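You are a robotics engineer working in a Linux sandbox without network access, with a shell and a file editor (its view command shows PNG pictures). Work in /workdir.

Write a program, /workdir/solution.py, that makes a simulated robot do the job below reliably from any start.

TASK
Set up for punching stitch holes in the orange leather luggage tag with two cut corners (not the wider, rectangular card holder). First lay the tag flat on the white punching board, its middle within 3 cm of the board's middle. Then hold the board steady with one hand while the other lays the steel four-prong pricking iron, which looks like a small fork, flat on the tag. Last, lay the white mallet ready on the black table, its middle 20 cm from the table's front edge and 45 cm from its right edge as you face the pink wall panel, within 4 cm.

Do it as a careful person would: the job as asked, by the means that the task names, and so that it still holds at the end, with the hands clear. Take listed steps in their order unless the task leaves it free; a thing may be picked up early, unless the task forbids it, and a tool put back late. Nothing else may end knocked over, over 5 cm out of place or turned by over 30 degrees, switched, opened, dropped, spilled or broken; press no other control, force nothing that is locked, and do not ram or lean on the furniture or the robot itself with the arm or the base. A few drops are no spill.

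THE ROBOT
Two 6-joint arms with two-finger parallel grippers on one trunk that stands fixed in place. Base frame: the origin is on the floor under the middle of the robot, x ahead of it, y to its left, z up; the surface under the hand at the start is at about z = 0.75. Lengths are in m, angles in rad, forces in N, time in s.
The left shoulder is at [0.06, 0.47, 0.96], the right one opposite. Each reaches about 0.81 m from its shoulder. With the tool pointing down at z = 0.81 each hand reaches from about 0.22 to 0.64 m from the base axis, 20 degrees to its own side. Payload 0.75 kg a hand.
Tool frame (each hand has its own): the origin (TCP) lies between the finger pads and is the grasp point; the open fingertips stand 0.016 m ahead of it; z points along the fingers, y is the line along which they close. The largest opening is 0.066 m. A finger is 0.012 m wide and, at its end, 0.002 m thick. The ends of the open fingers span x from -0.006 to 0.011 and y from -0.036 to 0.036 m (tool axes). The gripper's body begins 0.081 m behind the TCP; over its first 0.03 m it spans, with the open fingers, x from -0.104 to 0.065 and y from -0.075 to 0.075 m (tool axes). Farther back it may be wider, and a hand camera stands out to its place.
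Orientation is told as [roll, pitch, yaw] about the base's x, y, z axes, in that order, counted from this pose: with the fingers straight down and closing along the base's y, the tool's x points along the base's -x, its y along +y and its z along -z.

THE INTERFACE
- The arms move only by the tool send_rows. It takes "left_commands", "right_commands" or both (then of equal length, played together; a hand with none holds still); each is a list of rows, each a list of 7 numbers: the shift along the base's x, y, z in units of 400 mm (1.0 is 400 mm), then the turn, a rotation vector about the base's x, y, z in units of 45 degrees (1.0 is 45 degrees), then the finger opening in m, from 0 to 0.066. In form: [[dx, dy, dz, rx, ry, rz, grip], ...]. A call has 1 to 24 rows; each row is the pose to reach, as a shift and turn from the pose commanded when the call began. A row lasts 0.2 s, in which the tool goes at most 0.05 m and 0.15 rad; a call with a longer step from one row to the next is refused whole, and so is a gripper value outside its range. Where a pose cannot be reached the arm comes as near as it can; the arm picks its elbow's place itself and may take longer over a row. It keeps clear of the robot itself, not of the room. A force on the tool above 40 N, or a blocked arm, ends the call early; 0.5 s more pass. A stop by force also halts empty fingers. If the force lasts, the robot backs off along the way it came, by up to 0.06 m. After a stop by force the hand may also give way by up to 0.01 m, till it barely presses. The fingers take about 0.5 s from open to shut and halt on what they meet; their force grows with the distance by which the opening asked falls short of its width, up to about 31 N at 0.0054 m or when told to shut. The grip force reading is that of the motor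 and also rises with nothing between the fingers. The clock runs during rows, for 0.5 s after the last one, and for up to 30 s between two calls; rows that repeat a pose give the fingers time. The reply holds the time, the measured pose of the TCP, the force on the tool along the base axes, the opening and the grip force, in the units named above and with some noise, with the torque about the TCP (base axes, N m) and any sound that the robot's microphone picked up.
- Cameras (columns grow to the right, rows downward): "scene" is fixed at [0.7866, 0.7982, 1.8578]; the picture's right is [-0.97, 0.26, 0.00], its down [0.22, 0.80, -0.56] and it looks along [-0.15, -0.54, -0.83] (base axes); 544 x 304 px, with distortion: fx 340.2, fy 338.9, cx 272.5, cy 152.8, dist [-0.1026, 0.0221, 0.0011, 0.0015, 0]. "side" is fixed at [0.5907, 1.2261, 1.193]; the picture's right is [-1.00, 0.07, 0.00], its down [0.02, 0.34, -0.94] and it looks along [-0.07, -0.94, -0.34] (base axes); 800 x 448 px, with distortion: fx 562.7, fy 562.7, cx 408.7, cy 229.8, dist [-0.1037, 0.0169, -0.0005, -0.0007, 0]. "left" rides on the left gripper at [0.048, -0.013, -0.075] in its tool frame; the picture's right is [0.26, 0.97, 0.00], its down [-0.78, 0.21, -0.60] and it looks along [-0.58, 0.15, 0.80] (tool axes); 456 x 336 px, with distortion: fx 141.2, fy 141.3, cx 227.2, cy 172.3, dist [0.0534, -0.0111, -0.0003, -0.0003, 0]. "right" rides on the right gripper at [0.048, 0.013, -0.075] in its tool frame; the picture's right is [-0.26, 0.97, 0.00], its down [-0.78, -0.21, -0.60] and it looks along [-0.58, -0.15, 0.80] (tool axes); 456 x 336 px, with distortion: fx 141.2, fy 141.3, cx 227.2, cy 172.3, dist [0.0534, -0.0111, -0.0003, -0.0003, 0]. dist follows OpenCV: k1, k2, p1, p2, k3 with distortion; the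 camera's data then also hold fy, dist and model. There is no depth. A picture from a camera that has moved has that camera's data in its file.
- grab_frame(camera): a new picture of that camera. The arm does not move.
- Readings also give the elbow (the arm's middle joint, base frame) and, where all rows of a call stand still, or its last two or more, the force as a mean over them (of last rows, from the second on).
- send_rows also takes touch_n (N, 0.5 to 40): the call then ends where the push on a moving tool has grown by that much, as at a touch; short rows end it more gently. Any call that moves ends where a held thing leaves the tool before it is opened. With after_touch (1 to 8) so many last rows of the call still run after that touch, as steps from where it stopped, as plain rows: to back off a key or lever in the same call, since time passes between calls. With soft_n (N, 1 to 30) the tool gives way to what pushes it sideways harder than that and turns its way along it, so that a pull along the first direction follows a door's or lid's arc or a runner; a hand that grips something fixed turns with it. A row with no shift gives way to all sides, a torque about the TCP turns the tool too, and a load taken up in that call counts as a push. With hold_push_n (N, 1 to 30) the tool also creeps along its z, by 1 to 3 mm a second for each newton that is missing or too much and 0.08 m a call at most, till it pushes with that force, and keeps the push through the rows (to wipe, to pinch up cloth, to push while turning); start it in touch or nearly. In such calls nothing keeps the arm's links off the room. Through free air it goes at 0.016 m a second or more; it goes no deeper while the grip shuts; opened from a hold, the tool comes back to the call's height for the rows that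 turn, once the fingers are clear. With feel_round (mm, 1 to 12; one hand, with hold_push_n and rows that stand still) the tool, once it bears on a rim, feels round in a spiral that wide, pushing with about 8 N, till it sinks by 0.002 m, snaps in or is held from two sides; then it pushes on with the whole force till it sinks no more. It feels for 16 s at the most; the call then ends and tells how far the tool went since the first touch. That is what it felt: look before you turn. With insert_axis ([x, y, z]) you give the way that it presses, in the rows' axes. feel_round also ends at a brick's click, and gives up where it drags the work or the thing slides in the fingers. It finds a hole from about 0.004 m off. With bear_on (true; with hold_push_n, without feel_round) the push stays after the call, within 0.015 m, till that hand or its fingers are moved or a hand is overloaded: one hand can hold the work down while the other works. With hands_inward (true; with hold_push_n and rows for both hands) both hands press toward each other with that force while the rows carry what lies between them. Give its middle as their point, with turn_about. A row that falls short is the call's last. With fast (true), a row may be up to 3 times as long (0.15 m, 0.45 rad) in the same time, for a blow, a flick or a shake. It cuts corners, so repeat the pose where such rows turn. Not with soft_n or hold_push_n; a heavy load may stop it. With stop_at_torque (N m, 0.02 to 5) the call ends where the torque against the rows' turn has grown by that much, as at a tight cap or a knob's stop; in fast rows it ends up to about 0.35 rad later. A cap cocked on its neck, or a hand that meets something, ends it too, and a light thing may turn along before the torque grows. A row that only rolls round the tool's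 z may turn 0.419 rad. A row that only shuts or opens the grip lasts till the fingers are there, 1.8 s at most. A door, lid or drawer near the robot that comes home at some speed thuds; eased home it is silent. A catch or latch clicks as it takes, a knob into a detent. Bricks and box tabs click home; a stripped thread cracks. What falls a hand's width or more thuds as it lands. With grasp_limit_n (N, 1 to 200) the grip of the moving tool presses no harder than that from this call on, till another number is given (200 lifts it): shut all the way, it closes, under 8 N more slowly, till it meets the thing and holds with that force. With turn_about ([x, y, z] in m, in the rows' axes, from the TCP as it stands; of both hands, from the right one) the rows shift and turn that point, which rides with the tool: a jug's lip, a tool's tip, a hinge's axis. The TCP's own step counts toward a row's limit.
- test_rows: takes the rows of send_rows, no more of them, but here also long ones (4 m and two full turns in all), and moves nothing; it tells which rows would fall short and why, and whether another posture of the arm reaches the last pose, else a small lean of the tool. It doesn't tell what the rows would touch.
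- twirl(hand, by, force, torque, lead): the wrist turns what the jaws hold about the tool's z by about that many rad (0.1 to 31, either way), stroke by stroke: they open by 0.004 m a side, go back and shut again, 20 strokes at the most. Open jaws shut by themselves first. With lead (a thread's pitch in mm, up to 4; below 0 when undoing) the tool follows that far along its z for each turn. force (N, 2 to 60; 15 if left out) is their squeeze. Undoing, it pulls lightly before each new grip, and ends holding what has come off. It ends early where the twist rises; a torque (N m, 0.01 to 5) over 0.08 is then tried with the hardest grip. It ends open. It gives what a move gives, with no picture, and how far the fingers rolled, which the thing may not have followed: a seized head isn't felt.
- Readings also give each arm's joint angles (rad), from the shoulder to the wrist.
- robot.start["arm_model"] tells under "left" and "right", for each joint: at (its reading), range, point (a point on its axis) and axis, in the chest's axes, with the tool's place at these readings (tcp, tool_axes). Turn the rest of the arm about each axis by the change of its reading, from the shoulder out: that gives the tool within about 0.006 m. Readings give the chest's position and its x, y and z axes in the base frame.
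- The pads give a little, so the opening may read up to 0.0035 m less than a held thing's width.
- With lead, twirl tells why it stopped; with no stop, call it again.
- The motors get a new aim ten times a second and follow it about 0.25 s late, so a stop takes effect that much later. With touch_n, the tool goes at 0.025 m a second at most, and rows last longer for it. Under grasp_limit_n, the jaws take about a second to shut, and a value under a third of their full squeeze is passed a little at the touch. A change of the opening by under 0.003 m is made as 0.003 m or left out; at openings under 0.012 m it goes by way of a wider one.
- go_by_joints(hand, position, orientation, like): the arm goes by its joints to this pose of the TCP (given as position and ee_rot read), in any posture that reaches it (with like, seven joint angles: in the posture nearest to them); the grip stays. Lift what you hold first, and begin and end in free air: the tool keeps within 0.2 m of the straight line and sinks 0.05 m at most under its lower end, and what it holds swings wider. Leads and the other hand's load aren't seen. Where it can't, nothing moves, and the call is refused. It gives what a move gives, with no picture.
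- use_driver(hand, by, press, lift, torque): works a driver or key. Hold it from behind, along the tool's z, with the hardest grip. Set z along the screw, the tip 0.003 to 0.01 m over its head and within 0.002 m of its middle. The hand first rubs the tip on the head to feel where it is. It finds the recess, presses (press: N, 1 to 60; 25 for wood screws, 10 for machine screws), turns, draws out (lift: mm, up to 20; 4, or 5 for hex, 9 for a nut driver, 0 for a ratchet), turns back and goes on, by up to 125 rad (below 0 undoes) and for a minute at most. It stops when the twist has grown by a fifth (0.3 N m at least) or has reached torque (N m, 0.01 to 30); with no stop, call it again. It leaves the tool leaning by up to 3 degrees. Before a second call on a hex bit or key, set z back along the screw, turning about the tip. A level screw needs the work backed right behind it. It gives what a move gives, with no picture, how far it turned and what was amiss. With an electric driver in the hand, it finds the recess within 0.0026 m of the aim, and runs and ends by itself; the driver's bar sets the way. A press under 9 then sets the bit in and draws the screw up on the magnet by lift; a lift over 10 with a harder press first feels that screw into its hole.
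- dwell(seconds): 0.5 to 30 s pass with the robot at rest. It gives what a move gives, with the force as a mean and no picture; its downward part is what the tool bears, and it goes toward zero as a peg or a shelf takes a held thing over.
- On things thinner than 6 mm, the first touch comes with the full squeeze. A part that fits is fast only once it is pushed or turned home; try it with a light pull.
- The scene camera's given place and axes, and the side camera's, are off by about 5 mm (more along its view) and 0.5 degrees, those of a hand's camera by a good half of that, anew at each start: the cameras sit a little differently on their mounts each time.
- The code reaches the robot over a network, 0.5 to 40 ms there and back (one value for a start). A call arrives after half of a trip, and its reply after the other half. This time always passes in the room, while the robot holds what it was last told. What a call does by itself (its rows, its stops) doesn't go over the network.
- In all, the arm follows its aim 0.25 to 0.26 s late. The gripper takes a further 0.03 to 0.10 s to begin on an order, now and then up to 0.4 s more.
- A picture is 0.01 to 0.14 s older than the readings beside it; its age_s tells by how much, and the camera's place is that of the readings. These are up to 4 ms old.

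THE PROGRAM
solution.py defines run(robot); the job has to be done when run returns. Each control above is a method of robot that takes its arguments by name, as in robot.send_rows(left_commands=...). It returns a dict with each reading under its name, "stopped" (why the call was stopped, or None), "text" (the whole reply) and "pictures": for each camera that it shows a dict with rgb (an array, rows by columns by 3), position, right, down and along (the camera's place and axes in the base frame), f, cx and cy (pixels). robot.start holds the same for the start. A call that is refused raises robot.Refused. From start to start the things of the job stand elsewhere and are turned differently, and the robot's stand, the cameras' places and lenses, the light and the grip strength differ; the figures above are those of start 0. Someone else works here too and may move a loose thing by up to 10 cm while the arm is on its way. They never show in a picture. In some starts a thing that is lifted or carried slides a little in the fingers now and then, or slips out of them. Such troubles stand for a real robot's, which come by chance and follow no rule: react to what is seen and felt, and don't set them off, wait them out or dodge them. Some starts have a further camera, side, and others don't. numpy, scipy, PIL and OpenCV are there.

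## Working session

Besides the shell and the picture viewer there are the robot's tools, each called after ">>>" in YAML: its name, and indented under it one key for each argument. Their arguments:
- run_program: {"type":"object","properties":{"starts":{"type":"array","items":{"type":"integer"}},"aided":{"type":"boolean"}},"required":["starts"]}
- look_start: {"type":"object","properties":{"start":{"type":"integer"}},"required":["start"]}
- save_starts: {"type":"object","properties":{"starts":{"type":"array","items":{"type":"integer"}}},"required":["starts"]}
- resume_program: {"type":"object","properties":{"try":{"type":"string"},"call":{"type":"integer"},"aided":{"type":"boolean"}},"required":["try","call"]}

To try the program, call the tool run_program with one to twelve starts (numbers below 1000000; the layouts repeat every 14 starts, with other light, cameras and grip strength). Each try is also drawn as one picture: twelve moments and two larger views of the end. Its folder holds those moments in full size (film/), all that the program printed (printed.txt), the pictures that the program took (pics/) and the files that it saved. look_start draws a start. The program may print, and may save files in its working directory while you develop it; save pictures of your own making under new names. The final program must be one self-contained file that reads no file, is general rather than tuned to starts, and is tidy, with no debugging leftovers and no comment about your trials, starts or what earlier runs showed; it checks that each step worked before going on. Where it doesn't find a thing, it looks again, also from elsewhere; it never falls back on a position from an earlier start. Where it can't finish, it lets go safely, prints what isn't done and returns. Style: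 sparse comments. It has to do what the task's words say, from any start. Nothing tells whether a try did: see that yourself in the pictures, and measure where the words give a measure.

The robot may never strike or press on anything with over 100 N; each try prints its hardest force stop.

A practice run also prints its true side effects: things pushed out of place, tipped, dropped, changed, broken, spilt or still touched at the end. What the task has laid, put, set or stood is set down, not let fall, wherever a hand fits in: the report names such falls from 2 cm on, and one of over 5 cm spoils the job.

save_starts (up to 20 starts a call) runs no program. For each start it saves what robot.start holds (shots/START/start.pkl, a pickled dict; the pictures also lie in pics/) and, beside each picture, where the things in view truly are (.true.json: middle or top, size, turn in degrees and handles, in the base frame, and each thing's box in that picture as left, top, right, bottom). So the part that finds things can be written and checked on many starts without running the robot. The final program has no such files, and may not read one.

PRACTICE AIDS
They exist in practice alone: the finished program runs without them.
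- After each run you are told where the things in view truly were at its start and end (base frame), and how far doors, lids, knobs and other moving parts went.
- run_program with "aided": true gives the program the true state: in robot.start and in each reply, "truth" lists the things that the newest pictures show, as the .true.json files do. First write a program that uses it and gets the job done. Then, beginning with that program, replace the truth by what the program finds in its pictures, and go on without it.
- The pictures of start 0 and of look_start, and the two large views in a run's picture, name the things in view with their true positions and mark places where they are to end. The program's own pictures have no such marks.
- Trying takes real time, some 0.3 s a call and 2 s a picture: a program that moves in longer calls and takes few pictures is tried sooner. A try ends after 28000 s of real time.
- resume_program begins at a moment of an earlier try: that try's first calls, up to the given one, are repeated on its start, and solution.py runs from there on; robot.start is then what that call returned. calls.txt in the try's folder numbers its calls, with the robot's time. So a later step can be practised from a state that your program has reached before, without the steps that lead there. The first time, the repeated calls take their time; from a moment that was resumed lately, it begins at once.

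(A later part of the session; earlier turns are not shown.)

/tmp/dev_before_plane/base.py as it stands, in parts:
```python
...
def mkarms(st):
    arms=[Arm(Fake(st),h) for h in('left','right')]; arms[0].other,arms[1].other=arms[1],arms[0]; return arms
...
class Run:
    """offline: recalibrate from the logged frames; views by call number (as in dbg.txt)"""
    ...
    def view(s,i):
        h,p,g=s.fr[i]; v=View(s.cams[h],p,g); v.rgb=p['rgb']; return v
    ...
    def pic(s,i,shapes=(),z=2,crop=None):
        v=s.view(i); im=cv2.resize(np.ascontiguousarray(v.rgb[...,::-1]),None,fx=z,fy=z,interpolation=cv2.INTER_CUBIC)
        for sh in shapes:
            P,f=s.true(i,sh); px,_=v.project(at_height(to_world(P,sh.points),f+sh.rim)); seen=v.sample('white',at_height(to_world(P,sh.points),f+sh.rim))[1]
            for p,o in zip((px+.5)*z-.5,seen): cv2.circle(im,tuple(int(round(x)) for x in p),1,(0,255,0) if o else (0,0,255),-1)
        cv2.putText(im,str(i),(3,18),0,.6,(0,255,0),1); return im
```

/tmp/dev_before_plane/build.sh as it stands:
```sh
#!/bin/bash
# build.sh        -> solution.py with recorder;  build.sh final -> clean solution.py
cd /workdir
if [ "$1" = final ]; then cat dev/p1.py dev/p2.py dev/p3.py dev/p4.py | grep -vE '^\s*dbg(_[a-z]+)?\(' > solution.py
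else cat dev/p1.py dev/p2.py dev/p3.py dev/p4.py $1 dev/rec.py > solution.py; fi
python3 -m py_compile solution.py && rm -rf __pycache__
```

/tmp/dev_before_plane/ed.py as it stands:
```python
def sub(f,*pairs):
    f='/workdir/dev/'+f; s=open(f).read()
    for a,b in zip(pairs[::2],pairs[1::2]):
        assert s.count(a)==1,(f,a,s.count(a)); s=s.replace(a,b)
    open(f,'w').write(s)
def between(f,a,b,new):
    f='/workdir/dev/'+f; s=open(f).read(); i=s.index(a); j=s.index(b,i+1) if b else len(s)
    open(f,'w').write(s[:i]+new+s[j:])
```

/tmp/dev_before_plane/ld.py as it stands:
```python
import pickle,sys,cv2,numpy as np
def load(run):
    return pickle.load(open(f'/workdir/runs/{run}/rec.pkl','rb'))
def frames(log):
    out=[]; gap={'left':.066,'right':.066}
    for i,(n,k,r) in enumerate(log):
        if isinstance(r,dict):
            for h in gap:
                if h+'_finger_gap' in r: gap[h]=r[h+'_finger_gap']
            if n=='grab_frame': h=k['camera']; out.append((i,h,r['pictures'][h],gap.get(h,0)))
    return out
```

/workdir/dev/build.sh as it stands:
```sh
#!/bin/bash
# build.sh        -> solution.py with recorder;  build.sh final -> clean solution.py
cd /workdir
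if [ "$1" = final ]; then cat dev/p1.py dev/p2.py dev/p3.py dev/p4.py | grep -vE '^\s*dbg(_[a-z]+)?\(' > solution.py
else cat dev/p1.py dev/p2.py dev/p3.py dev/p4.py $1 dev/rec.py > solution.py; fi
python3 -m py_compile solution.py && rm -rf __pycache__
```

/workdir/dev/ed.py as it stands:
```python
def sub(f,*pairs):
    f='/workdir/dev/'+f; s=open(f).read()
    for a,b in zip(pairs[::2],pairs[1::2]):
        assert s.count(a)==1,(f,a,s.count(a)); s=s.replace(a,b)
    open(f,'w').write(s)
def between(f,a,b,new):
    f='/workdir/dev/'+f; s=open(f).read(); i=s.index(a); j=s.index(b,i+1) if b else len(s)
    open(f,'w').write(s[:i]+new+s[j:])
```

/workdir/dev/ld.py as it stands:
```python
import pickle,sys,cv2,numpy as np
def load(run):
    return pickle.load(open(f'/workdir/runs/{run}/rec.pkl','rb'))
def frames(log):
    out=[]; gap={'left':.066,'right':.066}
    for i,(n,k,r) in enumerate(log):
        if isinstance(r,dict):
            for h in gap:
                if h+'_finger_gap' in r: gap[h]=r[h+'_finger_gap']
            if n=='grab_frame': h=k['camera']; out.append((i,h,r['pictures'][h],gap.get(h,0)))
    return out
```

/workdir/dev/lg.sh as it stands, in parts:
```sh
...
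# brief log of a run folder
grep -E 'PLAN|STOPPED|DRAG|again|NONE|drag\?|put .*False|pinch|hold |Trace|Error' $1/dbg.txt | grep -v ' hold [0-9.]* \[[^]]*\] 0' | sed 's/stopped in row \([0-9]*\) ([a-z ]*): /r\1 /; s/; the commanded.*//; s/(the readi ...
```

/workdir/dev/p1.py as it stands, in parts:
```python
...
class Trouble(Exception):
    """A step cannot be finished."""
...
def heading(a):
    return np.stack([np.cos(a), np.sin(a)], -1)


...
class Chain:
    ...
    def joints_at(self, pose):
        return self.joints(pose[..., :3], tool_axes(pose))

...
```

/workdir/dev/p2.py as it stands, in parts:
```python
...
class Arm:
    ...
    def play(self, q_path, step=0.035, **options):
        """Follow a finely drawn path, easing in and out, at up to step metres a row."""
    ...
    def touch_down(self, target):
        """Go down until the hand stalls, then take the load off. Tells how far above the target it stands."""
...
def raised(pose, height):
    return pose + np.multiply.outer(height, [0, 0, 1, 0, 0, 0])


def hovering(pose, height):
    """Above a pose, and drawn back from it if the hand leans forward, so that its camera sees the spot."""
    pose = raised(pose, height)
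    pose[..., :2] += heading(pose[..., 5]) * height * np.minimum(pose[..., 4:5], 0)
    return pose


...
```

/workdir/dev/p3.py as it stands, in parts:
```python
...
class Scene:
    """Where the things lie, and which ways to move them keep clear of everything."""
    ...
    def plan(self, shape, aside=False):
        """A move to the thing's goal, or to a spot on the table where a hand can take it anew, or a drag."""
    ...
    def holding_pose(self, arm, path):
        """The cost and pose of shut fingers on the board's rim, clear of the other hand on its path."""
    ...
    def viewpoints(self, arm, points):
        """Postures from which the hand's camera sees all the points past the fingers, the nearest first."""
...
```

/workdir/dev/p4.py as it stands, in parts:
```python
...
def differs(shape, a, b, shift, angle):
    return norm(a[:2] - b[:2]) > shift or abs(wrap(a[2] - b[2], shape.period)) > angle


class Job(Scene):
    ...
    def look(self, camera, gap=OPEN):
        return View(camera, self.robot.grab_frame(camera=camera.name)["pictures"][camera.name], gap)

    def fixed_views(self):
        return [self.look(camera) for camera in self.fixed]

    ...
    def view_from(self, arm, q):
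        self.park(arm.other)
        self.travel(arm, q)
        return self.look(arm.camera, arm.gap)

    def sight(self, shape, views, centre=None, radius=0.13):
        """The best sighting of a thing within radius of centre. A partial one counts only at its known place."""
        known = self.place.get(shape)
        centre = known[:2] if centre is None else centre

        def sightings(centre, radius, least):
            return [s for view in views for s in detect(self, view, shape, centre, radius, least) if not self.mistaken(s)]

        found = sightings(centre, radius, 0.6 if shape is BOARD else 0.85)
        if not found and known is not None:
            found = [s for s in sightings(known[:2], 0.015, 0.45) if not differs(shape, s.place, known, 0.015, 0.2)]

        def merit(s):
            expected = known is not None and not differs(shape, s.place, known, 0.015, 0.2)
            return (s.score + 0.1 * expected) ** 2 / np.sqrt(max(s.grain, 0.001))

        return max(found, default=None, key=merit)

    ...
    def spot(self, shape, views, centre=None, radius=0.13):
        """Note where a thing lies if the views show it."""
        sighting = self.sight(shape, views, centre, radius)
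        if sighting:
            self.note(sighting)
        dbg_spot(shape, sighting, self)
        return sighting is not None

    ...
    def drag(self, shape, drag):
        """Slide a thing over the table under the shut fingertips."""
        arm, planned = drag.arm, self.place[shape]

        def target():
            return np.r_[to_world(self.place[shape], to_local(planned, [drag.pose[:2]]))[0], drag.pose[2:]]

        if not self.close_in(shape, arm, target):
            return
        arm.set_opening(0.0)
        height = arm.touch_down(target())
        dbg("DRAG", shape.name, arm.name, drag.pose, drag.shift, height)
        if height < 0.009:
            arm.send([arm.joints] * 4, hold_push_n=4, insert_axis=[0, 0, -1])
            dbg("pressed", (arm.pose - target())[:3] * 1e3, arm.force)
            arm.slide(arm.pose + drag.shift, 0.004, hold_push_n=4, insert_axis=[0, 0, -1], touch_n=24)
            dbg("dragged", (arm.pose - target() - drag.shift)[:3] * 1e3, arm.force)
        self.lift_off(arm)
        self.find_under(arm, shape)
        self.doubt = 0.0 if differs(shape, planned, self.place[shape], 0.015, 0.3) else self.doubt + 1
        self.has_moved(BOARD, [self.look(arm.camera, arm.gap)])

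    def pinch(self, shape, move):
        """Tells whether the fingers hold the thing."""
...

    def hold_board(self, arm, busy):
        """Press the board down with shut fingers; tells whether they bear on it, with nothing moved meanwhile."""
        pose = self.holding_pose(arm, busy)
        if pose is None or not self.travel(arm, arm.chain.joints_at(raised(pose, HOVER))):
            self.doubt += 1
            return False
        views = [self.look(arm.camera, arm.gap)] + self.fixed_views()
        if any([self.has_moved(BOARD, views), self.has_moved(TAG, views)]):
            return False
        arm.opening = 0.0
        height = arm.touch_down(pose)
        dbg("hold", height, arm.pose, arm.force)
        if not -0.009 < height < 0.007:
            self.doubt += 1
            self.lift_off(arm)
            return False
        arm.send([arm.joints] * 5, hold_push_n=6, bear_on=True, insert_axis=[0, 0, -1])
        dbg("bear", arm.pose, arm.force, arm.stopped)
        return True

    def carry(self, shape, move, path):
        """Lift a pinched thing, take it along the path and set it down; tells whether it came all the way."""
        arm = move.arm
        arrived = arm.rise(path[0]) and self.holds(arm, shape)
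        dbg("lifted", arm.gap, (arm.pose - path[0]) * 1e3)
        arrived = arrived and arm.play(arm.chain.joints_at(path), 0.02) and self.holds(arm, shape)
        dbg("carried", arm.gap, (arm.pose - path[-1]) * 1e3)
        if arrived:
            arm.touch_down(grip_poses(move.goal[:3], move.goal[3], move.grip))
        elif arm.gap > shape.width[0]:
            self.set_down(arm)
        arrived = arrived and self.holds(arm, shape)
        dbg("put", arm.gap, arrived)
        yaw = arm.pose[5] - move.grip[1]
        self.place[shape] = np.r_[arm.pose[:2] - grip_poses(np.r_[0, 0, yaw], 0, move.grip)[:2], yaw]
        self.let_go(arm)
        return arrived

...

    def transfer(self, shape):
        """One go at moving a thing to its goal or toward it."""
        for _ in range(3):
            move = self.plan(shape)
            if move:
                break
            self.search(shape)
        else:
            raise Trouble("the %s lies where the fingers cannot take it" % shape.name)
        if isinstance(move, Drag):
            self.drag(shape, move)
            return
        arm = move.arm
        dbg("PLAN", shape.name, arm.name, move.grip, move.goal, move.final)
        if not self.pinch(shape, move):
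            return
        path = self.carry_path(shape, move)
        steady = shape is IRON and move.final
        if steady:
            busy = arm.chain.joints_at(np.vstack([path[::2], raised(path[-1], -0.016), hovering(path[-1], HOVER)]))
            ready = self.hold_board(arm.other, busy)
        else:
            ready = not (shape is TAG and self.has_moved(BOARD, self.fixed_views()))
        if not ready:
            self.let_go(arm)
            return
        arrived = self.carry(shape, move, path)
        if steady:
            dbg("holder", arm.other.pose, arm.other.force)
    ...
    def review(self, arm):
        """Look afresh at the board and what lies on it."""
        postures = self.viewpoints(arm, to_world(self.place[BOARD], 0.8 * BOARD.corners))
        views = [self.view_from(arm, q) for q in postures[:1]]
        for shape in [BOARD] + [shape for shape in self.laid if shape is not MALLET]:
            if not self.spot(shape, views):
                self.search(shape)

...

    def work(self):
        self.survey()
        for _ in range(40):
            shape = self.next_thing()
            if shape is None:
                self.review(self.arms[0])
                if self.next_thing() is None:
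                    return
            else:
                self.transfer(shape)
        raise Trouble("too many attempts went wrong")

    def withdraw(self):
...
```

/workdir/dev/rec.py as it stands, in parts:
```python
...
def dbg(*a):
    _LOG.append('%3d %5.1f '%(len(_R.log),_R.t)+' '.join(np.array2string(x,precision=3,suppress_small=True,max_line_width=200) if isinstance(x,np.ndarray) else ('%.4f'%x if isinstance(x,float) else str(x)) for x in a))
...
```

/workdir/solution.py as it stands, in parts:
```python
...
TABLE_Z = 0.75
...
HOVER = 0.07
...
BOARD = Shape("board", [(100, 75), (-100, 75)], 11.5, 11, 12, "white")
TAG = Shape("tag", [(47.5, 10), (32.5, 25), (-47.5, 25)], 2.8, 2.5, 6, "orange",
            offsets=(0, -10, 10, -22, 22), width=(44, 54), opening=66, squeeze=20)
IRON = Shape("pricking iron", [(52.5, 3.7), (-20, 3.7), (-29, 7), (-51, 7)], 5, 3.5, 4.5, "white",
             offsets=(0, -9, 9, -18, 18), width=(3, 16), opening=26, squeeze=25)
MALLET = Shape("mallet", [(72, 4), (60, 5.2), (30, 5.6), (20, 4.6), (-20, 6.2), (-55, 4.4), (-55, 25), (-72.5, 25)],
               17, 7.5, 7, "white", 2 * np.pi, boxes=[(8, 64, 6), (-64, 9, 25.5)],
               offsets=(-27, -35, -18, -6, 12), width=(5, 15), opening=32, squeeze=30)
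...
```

```bash
cd /workdir/dev && export OMP_NUM_THREADS=1 OPENBLAS_NUM_THREADS=1 && cat > e2.py <<'E'
from ed import *
sub('p4.py','def sight(self, shape, views, centre=None, radius=0.13):','def sight(self, shape, views, centre=None, radius=0.13, least=0.85):',
'sightings(centre, radius, 0.6 if shape is BOARD else 0.85)','sightings(centre, radius, 0.6 if shape is BOARD else least)',
'def hold_board(self, arm, busy):','def hold_board(self, arm, path):',
'''        pose = self.holding_pose(arm, busy)
        if pose is None or not''','''        cost, pose = self.holding_pose(arm, path)
        dbg("hold", cost, pose)
        if cost == np.inf or not''',
'''            busy = arm.chain.joints_at(np.vstack([path[::2], raised(path[-1], -0.016), hovering(path[-1], HOVER)]))
            ready = self.hold_board(arm.other, busy)''','''            ready = self.hold_board(arm.other, path)''',
'''        if arrived:
            arm.touch_down(grip_poses''','''        if arrived and shape is IRON and move.final and self.tag_has_gone():
            arm.play(arm.chain.joints_at(path[::-1]), 0.02)
            arrived = False
        if arrived:
            arm.touch_down(grip_poses''',
'''    def carry(self''','''    def tag_has_gone(self):
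        """Whether the tag, half hidden by the hands, shows somewhere else than where it was laid."""
        views = [self.look(arm.camera, arm.gap) for arm in self.arms] + self.fixed_views()
        sighting = self.sight(TAG, views, least=0.45)
        dbg("gone?", sighting and (sighting.view.camera.name, (sighting.place - self.place[TAG]).round(3), round(sighting.score, 2), round(sighting.visible, 2)))
        return sighting is not None and differs(TAG, sighting.place, self.place[TAG], 0.018, 0.3)

    def carry(self''',
'''    def transfer(self, shape):
        """One go at moving a thing to its goal or toward it."""
        for _ in range(3):
            move = self.plan(shape)''','''    def transfer(self, shape, aside=False):
        """One go at moving a thing to its goal or toward it, or only aside."""
        for _ in range(3):
            move = self.plan(shape, aside)''',
'''            self.doubt = 0.0
            if shape is not MALLET:
                self.review(arm)
''','''            self.doubt = 0.0
        if steady or arrived and move.final and shape is TAG:
            self.review(arm)
''',
'''    def work(self):''','''    def in_the_way(self, shape):
        """A tool of a later step that lies on the board or the tag."""
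        later = {TAG: [MALLET, IRON], IRON: [MALLET], MALLET: []}[shape]
        return next((tool for tool in later if self.plane[tool][0] > TABLE_Z), None)

    def work(self):''',
'''            else:
                self.transfer(shape)
''','''            elif self.in_the_way(shape):
                self.transfer(self.in_the_way(shape), aside=True)
            else:
                self.transfer(shape)
''')
E
python3 e2.py; for s in 12 11; do grep -vE '  press|  eased|before touch|   other' ../runs/010_start$s/dbg.txt | grep -B7 -A3 'NONE' | cut -c1-130 | head -40; echo; done
```

```text
 35  53.4 spot tag right [ 0.377 -0.198 -0.008] z 0.0 sl 0.00 score 0.74 sup 1.00 vis 1.00 grain 1.7
 35  53.4 spot mallet left [0.383 0.42  1.842] z 0.0 sl 0.00 score 0.86 sup 0.98 vis 1.00 grain 2.1
 35  53.4 spot pricking iron left [0.395 0.153 1.923] z 0.0 sl 0.00 score 0.87 sup 1.00 vis 1.00 grain 1.5
 35  53.4 direct tag 0.7435
 35  53.4 PLAN tag right [0.   0.   0.45] [0.421 0.002 4.969 0.761 0.456] True
 38  76.2 spot tag right [ 0.381 -0.197 -0.004] z 0.0 sl 0.00 score 0.73 sup 1.00 vis 1.00 grain 1.2
 40  77.8 TRUE leather lu [ 0.348 -0.148  0.751  1.     0.   ]
 40  77.8 spot tag NONE
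 44  83.9 TRUE leather lu [ 0.327 -0.119  0.751  1.     0.   ]
 44  83.9 spot tag NONE
 46  85.6 spot tag NONE
 49  94.6 spot tag NONE
 52 102.5 spot tag NONE
 55 110.3 spot tag right [ 0.328 -0.126  0.01 ] z 0.0 sl 0.00 score 0.76 sup 1.00 vis 1.00 grain 2.0
 55 110.3 direct tag 0.6268
 55 110.3 PLAN tag right [ 0.    0.   -0.45] [0.421 0.002 6.278 0.761 0.45 ] True

 46  94.3 pinch tag 0.0026 0.0490
 48  94.3 has_moved board [-0.     0.     0.002]
 49  96.2 lifted 0.0490 [ 0.047 -1.569 -2.357 -2.44  -1.939  4.442]
 50 100.2 STOPPED right stopped in row 14 (right hand): the held thing left the tool; the commanded pose is now the measured one
 50 100.2 carried 0.0085 [ -9.1   -22.671   8.81  -15.997  47.584 189.995]
 50 100.2 put 0.0085 False
 54 105.0 TRUE leather lu [  0.341   0.003   0.763 -71.      0.   ]
 54 105.0 spot tag NONE
 57 112.4 spot tag NONE
 60 119.8 spot tag NONE
 63 127.9 spot tag left [0.34  0.004 5.043] z 11.5 sl 0.00 score 0.76 sup 1.00 vis 1.00 grain 1.8
 63 127.9 direct tag 0.1172
 63 127.9 PLAN tag left [ 0.    0.   -0.15] [0.369 0.06  6.02  0.761 0.02 ] True
```

```bash
cd /workdir/dev && export OMP_NUM_THREADS=1 OPENBLAS_NUM_THREADS=1 && cat mont.py | head -20; cat > t6.py <<'E'
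from base import *
ims=[]
for run,calls in (('010_start12',(44,46,49,52)),('010_start11',(54,57))):
    R=Run(run)
    for i in calls: ims.append(R.pic(i,[TAG],z=1))
cv2.imwrite('/tmp/a.png',np.vstack([np.hstack(ims[:3]),np.hstack(ims[3:])]))
E
python3 t6.py
```

```text
import sys,cv2,numpy as np,os
def mont(files,out,n=3,scale=1.0):
    ims=[]
    for f in files:
        im=cv2.imread(f) if isinstance(f,str) else f
        if ims: im=cv2.resize(im,(ims[0].shape[1],ims[0].shape[0]))
        elif scale!=1: im=cv2.resize(im,None,fx=scale,fy=scale,interpolation=cv2.INTER_CUBIC if scale>1 else cv2.INTER_AREA)
        im=im.copy()
        if isinstance(f,str): cv2.putText(im,os.path.basename(f)[:-4],(3,14),0,0.5,(0,255,0),1)
        ims.append(im)
    while len(ims)%n: ims.append(np.zeros_like(ims[0]))
    cv2.imwrite(out,np.vstack([np.hstack(ims[i:i+n]) for i in range(0,len(ims),n)]))
if __name__=='__main__':
    mont(sys.argv[3:],'/tmp/m.png',int(sys.argv[1]),float(sys.argv[2]))
```

View /tmp/a.png

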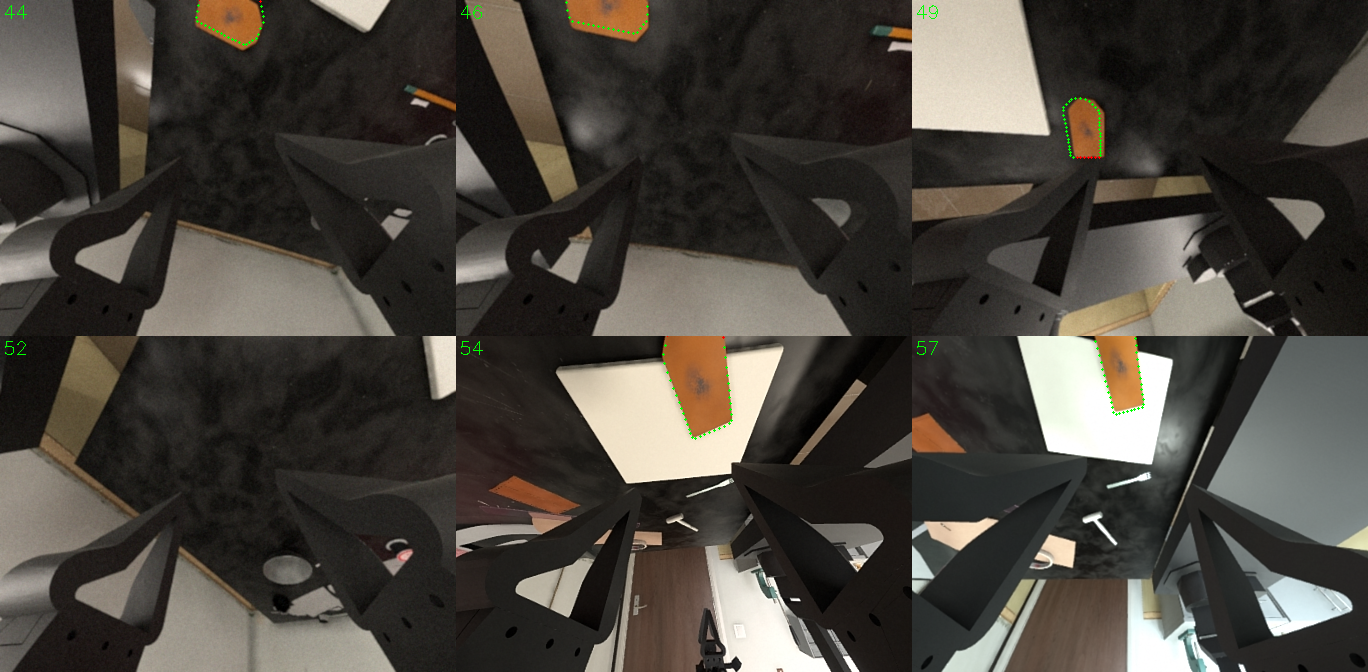

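```bash
cd /workdir/dev && export OMP_NUM_THREADS=1 OPENBLAS_NUM_THREADS=1 && cat > t6.py <<'E'
from base import *
st=pickle.load(open('/workdir/shots/0/start.pkl','rb'))
arms=mkarms(st); S=Scene(arms)
for r in (.06,.1,.12,.14):
    print(r,[[len(S.viewpoints(a,np.array(p)+r*heading(np.arange(8)*np.pi/4))) for a in arms] for p in ((.27,0),(.4,0),(.5,0),(.38,-.2),(.3,.3),(.5,.4),(.27,-.42))])
E
python3 t6.py
```

```text
0.06 [[368, 374], [289, 269], [196, 209], [94, 457], [467, 35], [404, 0], [2, 383]]
0.1 [[67, 61], [60, 61], [51, 59], [31, 83], [58, 12], [75, 1], [2, 68]]
0.12 [[19, 16], [21, 16], [10, 13], [18, 13], [8, 10], [7, 0], [0, 20]]
0.14 [[6, 6], [2, 6], [2, 1], [3, 6], [0, 2], [4, 0], [0, 1]]
```

```bash
cd /workdir/dev && cat > e3.py <<'E'
from ed import *
between('p4.py','        for spot in [last] * 3','        raise Trouble("the %s is not to be found"','''        for k, spot in enumerate([last] * 4 + list(spots) * 2):
            arm = self.arms[int(spot[1] < self.random.uniform(-0.08, 0.08))]
            ring = heading(np.arange(8) * np.pi / 4) * [0.12, 0.08][k % 2]
            postures = self.viewpoints(arm, spot + ring)[:8]
            if len(postures):
                views = [self.view_from(arm, self.random.choice(postures))]
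                if self.spot(shape, views, spot, 0.18):
                    return
''')
E
python3 e3.py && ./build.sh && echo ok
```

```text
ok
```

>>> run_program:
  starts: [20,21,22,23,24,25,26]

```text
start 20: the program ran to its end; ended at 239 s after 154 calls; force stops 0; side effects: none; picture: runs/011_start20/film.png
truly, at the start (base frame, m): leather luggage tag middle [0.371, -0.175, 0.751], turned 0.0 degrees; punching board top [0.426, 0.008, 0.761], turned 86.0 degrees; punching board middle [0.426, 0.008, 0.756], turned 176.0 degrees; four-prong pricking iron middle [0.38, 0.17, 0.752], turned 97.0 degrees; mallet middle [0.349, 0.317, 0.757], turned 142.0 degrees; black work table top [0.61, 0.008, 0.75], turned -90.0 degrees; pencil middle [0.674, -0.088, 0.754], turned -176.0 degrees; metal bowl middle [0.67, -0.368, 0.771], turned -90.0 degrees; thread reel middle [0.735, -0.143, 0.765], turned -115.0 degrees; leather card holder middle [0.656, 0.117, 0.751], turned -69.0 degrees; clear ruler middle [0.65, 0.212, 0.752], turned 151.0 degrees
truly, at the end (base frame, m): leather luggage tag middle [0.427, 0.008, 0.763], turned -79.0 degrees; punching board top [0.429, 0.01, 0.761], turned 87.0 degrees; punching board middle [0.429, 0.01, 0.756], turned 177.0 degrees; four-prong pricking iron middle [0.423, -0.002, 0.767], turned 100.0 degrees; mallet middle [0.373, -0.151, 0.757], turned 45.0 degrees; black work table top [0.61, 0.008, 0.75], turned -90.0 degrees; double-sided tape roll middle [0.591, 0.456, 0.758], turned -90.0 degrees; lining cloth middle [0.652, 0.344, 0.756], its own corners [[0.49, 0.526, 0.75], [0.461, 0.37, 0.75], [0.722, 0.162, 0.751], [0.818, 0.365, 0.756]], 100% lying open; metal bowl middle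 [0.67, -0.368, 0.771], turned -90.0 degrees; clear ruler middle [0.65, 0.212, 0.752], turned 151.0 degrees
The tag, the pricking iron and the mallet are laid out.

start 21: the program ran to its end; ended at 822 s after 585 calls; force stops 0; side effects: none; picture: runs/011_start21/film.png
truly, at the start (base frame, m): leather luggage tag middle [0.491, -0.264, 0.751], turned 0.0 degrees; punching board top [0.496, 0.026, 0.761], turned 95.0 degrees; punching board middle [0.496, 0.026, 0.756], turned -175.0 degrees; four-prong pricking iron middle [0.297, 0.057, 0.752], turned -76.0 degrees; mallet middle [0.391, 0.258, 0.757], turned 19.0 degrees; black work table top [0.71, 0.008, 0.75], turned -90.0 degrees; metal bowl middle [0.77, -0.368, 0.771], turned -90.0 degrees
truly, at the end (base frame, m): leather luggage tag middle [0.519, 0.047, 0.763], turned -25.0 degrees; punching board top [0.51, 0.046, 0.761], turned 96.0 degrees; punching board middle [0.51, 0.046, 0.756], turned -174.0 degrees; four-prong pricking iron middle [0.516, 0.044, 0.767], turned -25.0 degrees; mallet middle [0.474, -0.145, 0.757], turned 75.0 degrees; black work table top [0.71, 0.008, 0.75], turned -90.0 degrees; double-sided tape roll middle [0.691, 0.456, 0.758], turned -90.0 degrees
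The tag, the pricking iron and the mallet are laid out.

start 22: the program ran to its end; ended at 273 s after 176 calls; force stops 0; side effects: none; picture: runs/011_start22/film.png
truly, at the start (base frame, m): leather luggage tag middle [0.273, -0.149, 0.751], turned 0.0 degrees; punching board top [0.389, 0.015, 0.761], turned 80.0 degrees; punching board middle [0.389, 0.015, 0.756], turned 170.0 degrees; four-prong pricking iron middle [0.468, 0.187, 0.752], turned 67.0 degrees; mallet middle [0.31, 0.241, 0.757], turned -140.0 degrees; black work table top [0.66, 0.008, 0.75], turned -90.0 degrees
truly, at the end (base frame, m): leather luggage tag middle [0.386, 0.014, 0.763], turned -26.0 degrees; punching board top [0.39, 0.015, 0.761], turned 80.0 degrees; punching board middle [0.39, 0.015, 0.756], turned 170.0 degrees; four-prong pricking iron middle [0.385, 0.014, 0.767], turned -26.0 degrees; mallet middle [0.421, -0.157, 0.757], turned -150.0 degrees; black work table top [0.66, 0.008, 0.75], turned -90.0 degrees; double-sided tape roll middle [0.641, 0.456, 0.758], turned -90.0 degrees; lining cloth middle [0.702, 0.344, 0.756], its own corners [[0.54, 0.526, 0.75], [0.511, 0.37, 0.75], [0.772, 0.162, 0.751], [0.867, 0.365, 0.756]], 100% lying open; metal bowl middle [0.72, -0.368, 0.771], turned -90.0 degrees
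The tag, the pricking iron and the mallet are laid out.

start 23: the program ran to its end; ended at 188 s after 126 calls; force stops 0; side effects: none; picture: runs/011_start23/film.png
truly, at the start (base frame, m): leather luggage tag middle [0.308, -0.137, 0.751], turned 0.0 degrees; punching board top [0.358, 0.079, 0.761], turned 82.0 degrees; punching board middle [0.358, 0.079, 0.756], turned 172.0 degrees; four-prong pricking iron middle [0.248, 0.212, 0.752], turned -154.0 degrees; mallet middle [0.494, 0.343, 0.757], turned 24.0 degrees; black work table top [0.61, 0.058, 0.75], turned -90.0 degrees; clear ruler middle [0.65, 0.262, 0.752], turned 151.0 degrees; leather card holder middle [0.656, 0.167, 0.751], turned -69.0 degrees; lining cloth middle [0.652, 0.394, 0.756], its own corners [[0.49, 0.576, 0.75], [0.461, 0.42, 0.75], [0.722, 0.212, 0.751], [0.818, 0.415, 0.756]], 100% lying open; double-sided tape roll middle [0.591, 0.506, 0.758], turned -90.0 degrees; pencil middle [0.674, -0.038, 0.754], turned -176.0 degrees
truly, at the end (base frame, m): leather luggage tag middle [0.357, 0.081, 0.763], turned 37.0 degrees; punching board top [0.36, 0.081, 0.761], turned 82.0 degrees; punching board middle [0.36, 0.081, 0.756], turned 172.0 degrees; four-prong pricking iron middle [0.356, 0.079, 0.767], turned -143.0 degrees; mallet middle [0.371, -0.103, 0.757], turned -46.0 degrees; black work table top [0.61, 0.058, 0.75], turned -90.0 degrees; double-sided tape roll middle [0.591, 0.506, 0.758], turned -90.0 degrees; lining cloth middle [0.652, 0.394, 0.756], its own corners [[0.49, 0.576, 0.75], [0.461, 0.42, 0.75], [0.722, 0.212, 0.751], [0.818, 0.415, 0.756]], 100% lying open; clear ruler middle [0.65, 0.26, 0.752], turned 151.0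 degrees; metal bowl middle [0.67, -0.318, 0.771], turned -90.0 degrees
The tag, the pricking iron and the mallet are laid out.

start 24: the program ran to its end; ended at 234 s after 149 calls; force stops 0; side effects: none; picture: runs/011_start24/film.png
truly, at the start (base frame, m): leather luggage tag middle [0.316, -0.275, 0.751], turned 0.0 degrees; punching board top [0.334, -0.035, 0.761], turned -94.0 degrees; punching board middle [0.334, -0.035, 0.756], turned -4.0 degrees; four-prong pricking iron middle [0.398, 0.099, 0.752], turned 44.0 degrees; mallet middle [0.277, 0.146, 0.757], turned 122.0 degrees; black work table top [0.61, -0.042, 0.75], turned -90.0 degrees; metal bowl middle [0.67, -0.418, 0.771], turned -90.0 degrees; leather card holder middle [0.656, 0.067, 0.751], turned -69.0 degrees; clear ruler middle [0.65, 0.162, 0.752], turned 151.0 degrees; pencil middle [0.674, -0.138, 0.754], turned -176.0 degrees; thread reel middle [0.735, -0.193, 0.765], turned -115.0 degrees; lining cloth middle [0.652, 0.294, 0.756], its own corners [[0.49, 0.476, 0.75], [0.461, 0.32, 0.75], [0.722, 0.112, 0.751], [0.818, 0.315, 0.756]], 100% lying open; long leather sliver middle [0.809, -0.298, 0.751], its own corners [[0.774, -0.321, 0.751], [0.778, -0.327, 0.751], [0.817, -0.301, 0.752], [0.84, -0.269, 0.752]], 100% lying open; long leather tab middle [0.819, -0.237, 0.752], its own corners [[0.83, -0.172, 0.753], [0.764, -0.273, 0.751], [0.805, -0.301, 0.751], [0.87, -0.202, 0.753]], 100% lying open; smudged leather panel middle [0.811, -0.185, 0.751], its own corners [[0.771, -0.143, 0.751], [0.788, -0.243, 0.751], [0.846, -0.225, 0.751], [0.837, -0.128, 0.751]], 100% lying open; double-sided tape roll middle [0.591, 0.406, 0.758], turned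 -90.0 degrees
truly, at the end (base frame, m): leather luggage tag middle [0.335, -0.033, 0.763], turned -18.0 degrees; punching board top [0.336, -0.034, 0.761], turned -93.0 degrees; punching board middle [0.336, -0.034, 0.756], turned -3.0 degrees; four-prong pricking iron middle [0.333, -0.036, 0.767], turned -19.0 degrees; mallet middle [0.368, -0.204, 0.757], turned 119.0 degrees; black work table top [0.61, -0.042, 0.75], turned -90.0 degrees; double-sided tape roll middle [0.591, 0.406, 0.758], turned -90.0 degrees; lining cloth middle [0.652, 0.294, 0.756], its own corners [[0.49, 0.476, 0.75], [0.461, 0.32, 0.75], [0.722, 0.112, 0.751], [0.818, 0.315, 0.756]], 100% lying open; metal bowl middle [0.67, -0.418, 0.771], turned -90.0 degrees
The tag, the pricking iron and the mallet are laid out.

start 25: the program ran to its end; ended at 215 s after 138 calls; force stops 0; side effects: none; picture: runs/011_start25/film.png
truly, at the start (base frame, m): leather luggage tag middle [0.263, -0.147, 0.751], turned 0.0 degrees; punching board top [0.37, 0.06, 0.761], turned -90.0 degrees; punching board middle [0.37, 0.06, 0.756], turned 0.0 degrees; four-prong pricking iron middle [0.314, 0.183, 0.752], turned 23.0 degrees; mallet middle [0.368, 0.355, 0.757], turned 120.0 degrees; black work table top [0.61, 0.058, 0.75], turned -90.0 degrees; clear ruler middle [0.65, 0.262, 0.752], turned 151.0 degrees; leather card holder middle [0.656, 0.167, 0.751], turned -69.0 degrees; lining cloth middle [0.652, 0.394, 0.756], its own corners [[0.49, 0.576, 0.75], [0.461, 0.42, 0.75], [0.722, 0.212, 0.751], [0.818, 0.415, 0.756]], 100% lying open; double-sided tape roll middle [0.591, 0.506, 0.758], turned -90.0 degrees; pencil middle [0.674, -0.038, 0.754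], turned -176.0 degrees
truly, at the end (base frame, m): leather luggage tag middle [0.367, 0.062, 0.763], turned -90.0 degrees; punching board top [0.371, 0.061, 0.761], turned -90.0 degrees; punching board middle [0.371, 0.061, 0.756], turned 0.0 degrees; four-prong pricking iron middle [0.367, 0.064, 0.767], turned 89.0 degrees; mallet middle [0.372, -0.107, 0.757], turned -45.0 degrees; black work table top [0.61, 0.058, 0.75], turned -90.0 degrees; double-sided tape roll middle [0.591, 0.506, 0.758], turned -90.0 degrees; lining cloth middle [0.652, 0.394, 0.756], its own corners [[0.49, 0.576, 0.75], [0.461, 0.42, 0.75], [0.722, 0.212, 0.751], [0.818, 0.415, 0.756]], 100% lying open; metal bowl middle [0.67, -0.318, 0.771], turned -90.0 degrees; clear ruler middle [0.65, 0.262, 0.752], turned 151.0 degrees
The tag, the pricking iron and the mallet are laid out.

start 26: the program ran to its end; ended at 232 s after 154 calls; force stops 0; side effects: none; picture: runs/011_start26/film.png
truly, at the start (base frame, m): leather luggage tag middle [0.38, -0.192, 0.751], turned 0.0 degrees; punching board top [0.42, 0.01, 0.761], turned -90.0 degrees; punching board middle [0.42, 0.01, 0.756], turned 0.0 degrees; four-prong pricking iron middle [0.393, 0.16, 0.752], turned 111.0 degrees; mallet middle [0.378, 0.428, 0.757], turned 106.0 degrees; black work table top [0.66, 0.008, 0.75], turned -90.0 degrees; clear ruler middle [0.7, 0.212, 0.752], turned 151.0 degrees; leather card holder middle [0.706, 0.117, 0.751], turned -69.0 degrees; lining cloth middle [0.702, 0.344, 0.756], its own corners [[0.54, 0.526, 0.75], [0.511, 0.37, 0.75], [0.772, 0.162, 0.751], [0.868, 0.365, 0.756]], 100% lying open; pencil middle [0.724, -0.088, 0.754], turned -176.0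 degrees; double-sided tape roll middle [0.641, 0.456, 0.758], turned -90.0 degrees
truly, at the end (base frame, m): leather luggage tag middle [0.421, 0.009, 0.763], turned -74.0 degrees; punching board top [0.423, 0.012, 0.761], turned -89.0 degrees; punching board middle [0.423, 0.012, 0.756], turned 1.0 degrees; four-prong pricking iron middle [0.418, 0.006, 0.767], turned 105.0 degrees; mallet middle [0.422, -0.153, 0.757], turned 61.0 degrees; black work table top [0.66, 0.008, 0.75], turned -90.0 degrees; double-sided tape roll middle [0.641, 0.456, 0.758], turned -90.0 degrees; lining cloth middle [0.702, 0.344, 0.756], its own corners [[0.54, 0.526, 0.75], [0.511, 0.37, 0.75], [0.772, 0.162, 0.751], [0.868, 0.365, 0.756]], 100% lying open; metal bowl middle [0.72, -0.368, 0.771], turned -90.0 degrees
The tag, the pricking iron and the mallet are laid out.
```

```bash
cd /workdir && grep -h "gone?" runs/011_*/dbg.txt | cut -c1-100; grep -E 'PLAN|STOPPED|DRAG|again|spot board|drag\?|put .*False|pinch|hold |Trace|Error' runs/011_start21/dbg.txt | sed 's/stopped in row \([0-9]*\) ([a-z ]*): /r\1 /; s/; the commanded.*//; s/(the readings.*//; s/pricking //' | cut -c1-110 | head -120; grep -c NONE runs/011_*/dbg.txt
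```

```text
 89 141.8 gone? ('scene', array([3.000e-03, 6.000e-03, 6.377e+00]), np.float64(0.6), np.float64(1.0)
518 719.2 gone? ('left', array([ 2.000e-03, -1.000e-03,  6.253e+00]), np.float64(0.66), np.float64(0
111 169.0 gone? ('scene', array([-0.000e+00,  3.000e-03,  6.229e+00]), np.float64(0.61), np.float64(
 87 131.9 gone? ('side', array([-0.003,  0.001, -0.002]), np.float64(0.6), np.float64(1.0))
 86 131.7 gone? ('scene', array([1.000e-03, 3.000e-03, 6.276e+00]), np.float64(0.71), np.float64(1.0
 96 152.9 gone? ('side', array([-2.000e-03,  1.000e-03,  6.325e+00]), np.float64(0.64), np.float64(1
 90 138.3 gone? ('side', array([-2.000e-03,  1.000e-02,  3.141e+00]), np.float64(0.63), np.float64(1
  0   0.0 spot board right [0.48  0.035 0.137] z 0.0 sl 0.00 score 0.86 sup 1.00 vis 0.71 grain 1.8
 34  48.5 PLAN tag right [0. 0. 0.] [ 0.332 -0.065  4.887  0.75   0.   ] False
 48  83.5 PLAN tag right [ 0.   0.  -0.6] [0.487 0.031 0.617 0.761 0.205] True
 58  99.1 pinch tag 0.0017 0.0492
 62 105.4 STOPPED right r14 the held thing left the tool
 62 105.4 put 0.0074 False
 69 117.9 drag? inf 0.7430
 81 137.7 DRAG tag right [ 0.46  -0.064  0.775 -0.25   0.     2.094] [ 0.   -0.05  0.    0.    0.    0.  ] 0.0
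 83 142.0 STOPPED right r13 the force on the tool changed by as much as was asked
 87 145.5 drag? inf 0.9754
 99 159.3 DRAG tag right [ 0.467 -0.07   0.775 -0.25  -0.233  2.094] [ 0.   -0.05  0.    0.    0.    0.  ] -0.
101 163.4 STOPPED right r12 the force on the tool changed by as much as was asked
105 166.9 drag? inf 0.9280
118 183.4 DRAG tag right [ 0.467 -0.069  0.776  0.    -0.233  1.571] [ 0.   -0.05  0.    0.    0.    0.  ] -0.
120 186.0 STOPPED right r5 the force on the tool changed by as much as was asked
124 189.5 drag? inf 0.9307
136 207.3 DRAG tag right [ 0.467 -0.068  0.775  0.25   0.233  5.236] [ 0.   -0.05  0.    0.    0.    0.  ] -0.
138 211.6 STOPPED right r13 the force on the tool changed by as much as was asked
142 215.0 drag? inf 1.5331
155 234.5 DRAG tag right [ 0.444 -0.069  0.775 -0.25   0.     2.094] [ 0.   -0.05  0.    0.    0.    0.  ] 0.0
157 239.2 STOPPED right r15 the force on the tool changed by as much as was asked
161 242.7 drag? inf 1.1616
172 257.4 DRAG tag right [ 0.465 -0.067  0.776  0.    -0.233  1.571] [-0.019 -0.046  0.     0.     0.     0.  
174 260.0 STOPPED right r4 the force on the tool changed by as much as was asked
178 263.4 drag? inf 1.1850
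190 280.4 DRAG tag right [ 0.465 -0.069  0.774  0.25   0.     5.236] [ 0.019 -0.046  0.     0.     0.     0.  
196 288.9 drag? inf 1.7438
209 307.4 DRAG tag right [ 0.466 -0.066  0.775 -0.25   0.     2.094] [-0.053 -0.053  0.     0.     0.     0.  
211 310.0 STOPPED right r4 the force on the tool changed by as much as was asked
215 313.5 drag? inf 1.1483
229 333.9 DRAG tag right [ 0.468 -0.067  0.776  0.     0.233  4.712] [-0.053 -0.053  0.     0.     0.     0.  
231 336.5 STOPPED right r4 the force on the tool changed by as much as was asked
235 340.0 drag? inf 1.8300
248 359.9 DRAG tag right [ 0.451 -0.076  0.773 -0.25   0.233  2.094] [-0.053 -0.053  0.     0.     0.     0.  
250 363.4 STOPPED right r9 the force on the tool changed by as much as was asked
254 366.9 drag? inf 1.0567
268 387.5 DRAG tag right [ 0.467 -0.069  0.775  0.25   0.233  5.236] [-0.019 -0.046  0.     0.     0.     0.  
270 392.2 STOPPED right r15 the force on the tool changed by as much as was asked
274 395.7 drag? inf 1.4774
288 417.3 DRAG tag right [ 0.463 -0.07   0.775 -0.25   0.     2.618] [-0.038 -0.092  0.     0.     0.     0.  
290 421.8 STOPPED right r14 the force on the tool changed by as much as was asked
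294 425.3 drag? inf 1.4874
307 444.6 DRAG tag right [ 0.453 -0.07   0.775  0.25   0.     5.76 ] [ 0.035 -0.035  0.     0.     0.     0.  
313 453.1 PLAN tag right [ 0.    0.   -0.15] [ 0.332 -0.065  4.887  0.75   0.   ] False
325 470.7 pinch tag 0.0001 0.0490
329 478.1 STOPPED right r18 the held thing left the tool
329 478.1 put 0.0000 False
333 482.9 PLAN tag left [ 0.    0.   -0.45] [0.487 0.031 5.592 0.761 0.   ] True
345 500.0 pinch tag 0.0008 0.0490
350 505.0 PLAN tag left [ 0.    0.   -0.45] [0.51  0.044 5.869 0.761 0.   ] True
362 516.5 pinch tag 0.0006 0.0492
366 521.1 STOPPED left r5 the held thing left the tool
366 521.1 put 0.0000 False
372 528.6 PLAN tag left [ 0.    0.   -0.45] [0.51  0.044 5.869 0.761 0.   ] True
383 541.7 pinch tag 0.0008 0.0492
398 560.2 spot board left [0.498 0.045 0.121] z 0.0 sl 0.00 score 0.87 sup 1.00 vis 0.95 grain 1.7
398 560.2 PLAN iron left [0. 0. 0.] [0.507 0.21  0.349 0.75  0.   ] False
410 580.4 pinch iron -0.0003 0.0053
422 596.5 PLAN iron left [ 0.    0.   -0.45] [ 0.507  0.046 -0.424  0.764  0.   ] True
434 609.6 pinch iron 0.0015 0.0053
434 609.6 hold 3.4025 [ 0.425 -0.028  0.776  0.5   -0.467  0.524]
442 618.2 hold 0.0024 [ 0.424 -0.027  0.778  0.505 -0.464  0.519] [ -8.8 -11.1   6.9]
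445 624.2 STOPPED left r8 the held thing left the tool
445 624.2 put 0.0000 False
454 639.8 spot board NONE
457 646.2 spot board left [0.498 0.048 0.12 ] z 0.0 sl 0.00 score 0.87 sup 1.00 vis 1.00 grain 2.4
457 646.2 drag? inf 0.2923
467 658.2 DRAG iron left [ 0.504  0.147  0.769  0.    -0.233  4.712] [-0.021  0.021  0.     0.     0.     0.  
469 660.8 STOPPED left r4 the force on the tool changed by as much as was asked
473 664.3 drag? inf 0.7287
484 681.7 DRAG iron left [ 0.499  0.141  0.769 -0.25   0.     1.571] [0.   0.03 0.   0.   0.   0.  ] 0.0028
490 689.2 PLAN iron left [ 0.    0.   -0.45] [ 0.51   0.051 -0.425  0.764  0.   ] True
503 704.5 pinch iron 0.0013 0.0055
503 704.5 hold 3.1324 [ 0.425 -0.024  0.776  0.5   -0.467  0.524]
511 713.4 hold 0.0025 [ 0.425 -0.022  0.779  0.502 -0.472  0.522] [-10.  -10.8   6.2]
531 739.4 spot board left [0.504 0.05  0.112] z 0.0 sl 0.00 score 0.86 sup 1.00 vis 0.66 grain 1.4
531 739.4 PLAN mallet left [-0.027  3.142 -0.15 ] [0.332 0.01  1.745 0.75  0.   ] False
545 763.0 pinch mallet 0.0012 0.0091
555 776.0 PLAN mallet right [-0.027  3.142  0.   ] [ 0.467 -0.144  1.309  0.75   0.   ] True
569 795.0 pinch mallet -0.0006 0.0096
584 817.9 spot board left [0.503 0.051 0.112] z 0.0 sl 0.00 score 0.87 sup 1.00 vis 0.81 grain 1.7
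runs/011_start20/dbg.txt:0
runs/011_start21/dbg.txt:6
runs/011_start22/dbg.txt:0
runs/011_start23/dbg.txt:0
runs/011_start24/dbg.txt:0
runs/011_start25/dbg.txt:1
runs/011_start26/dbg.txt:0
```

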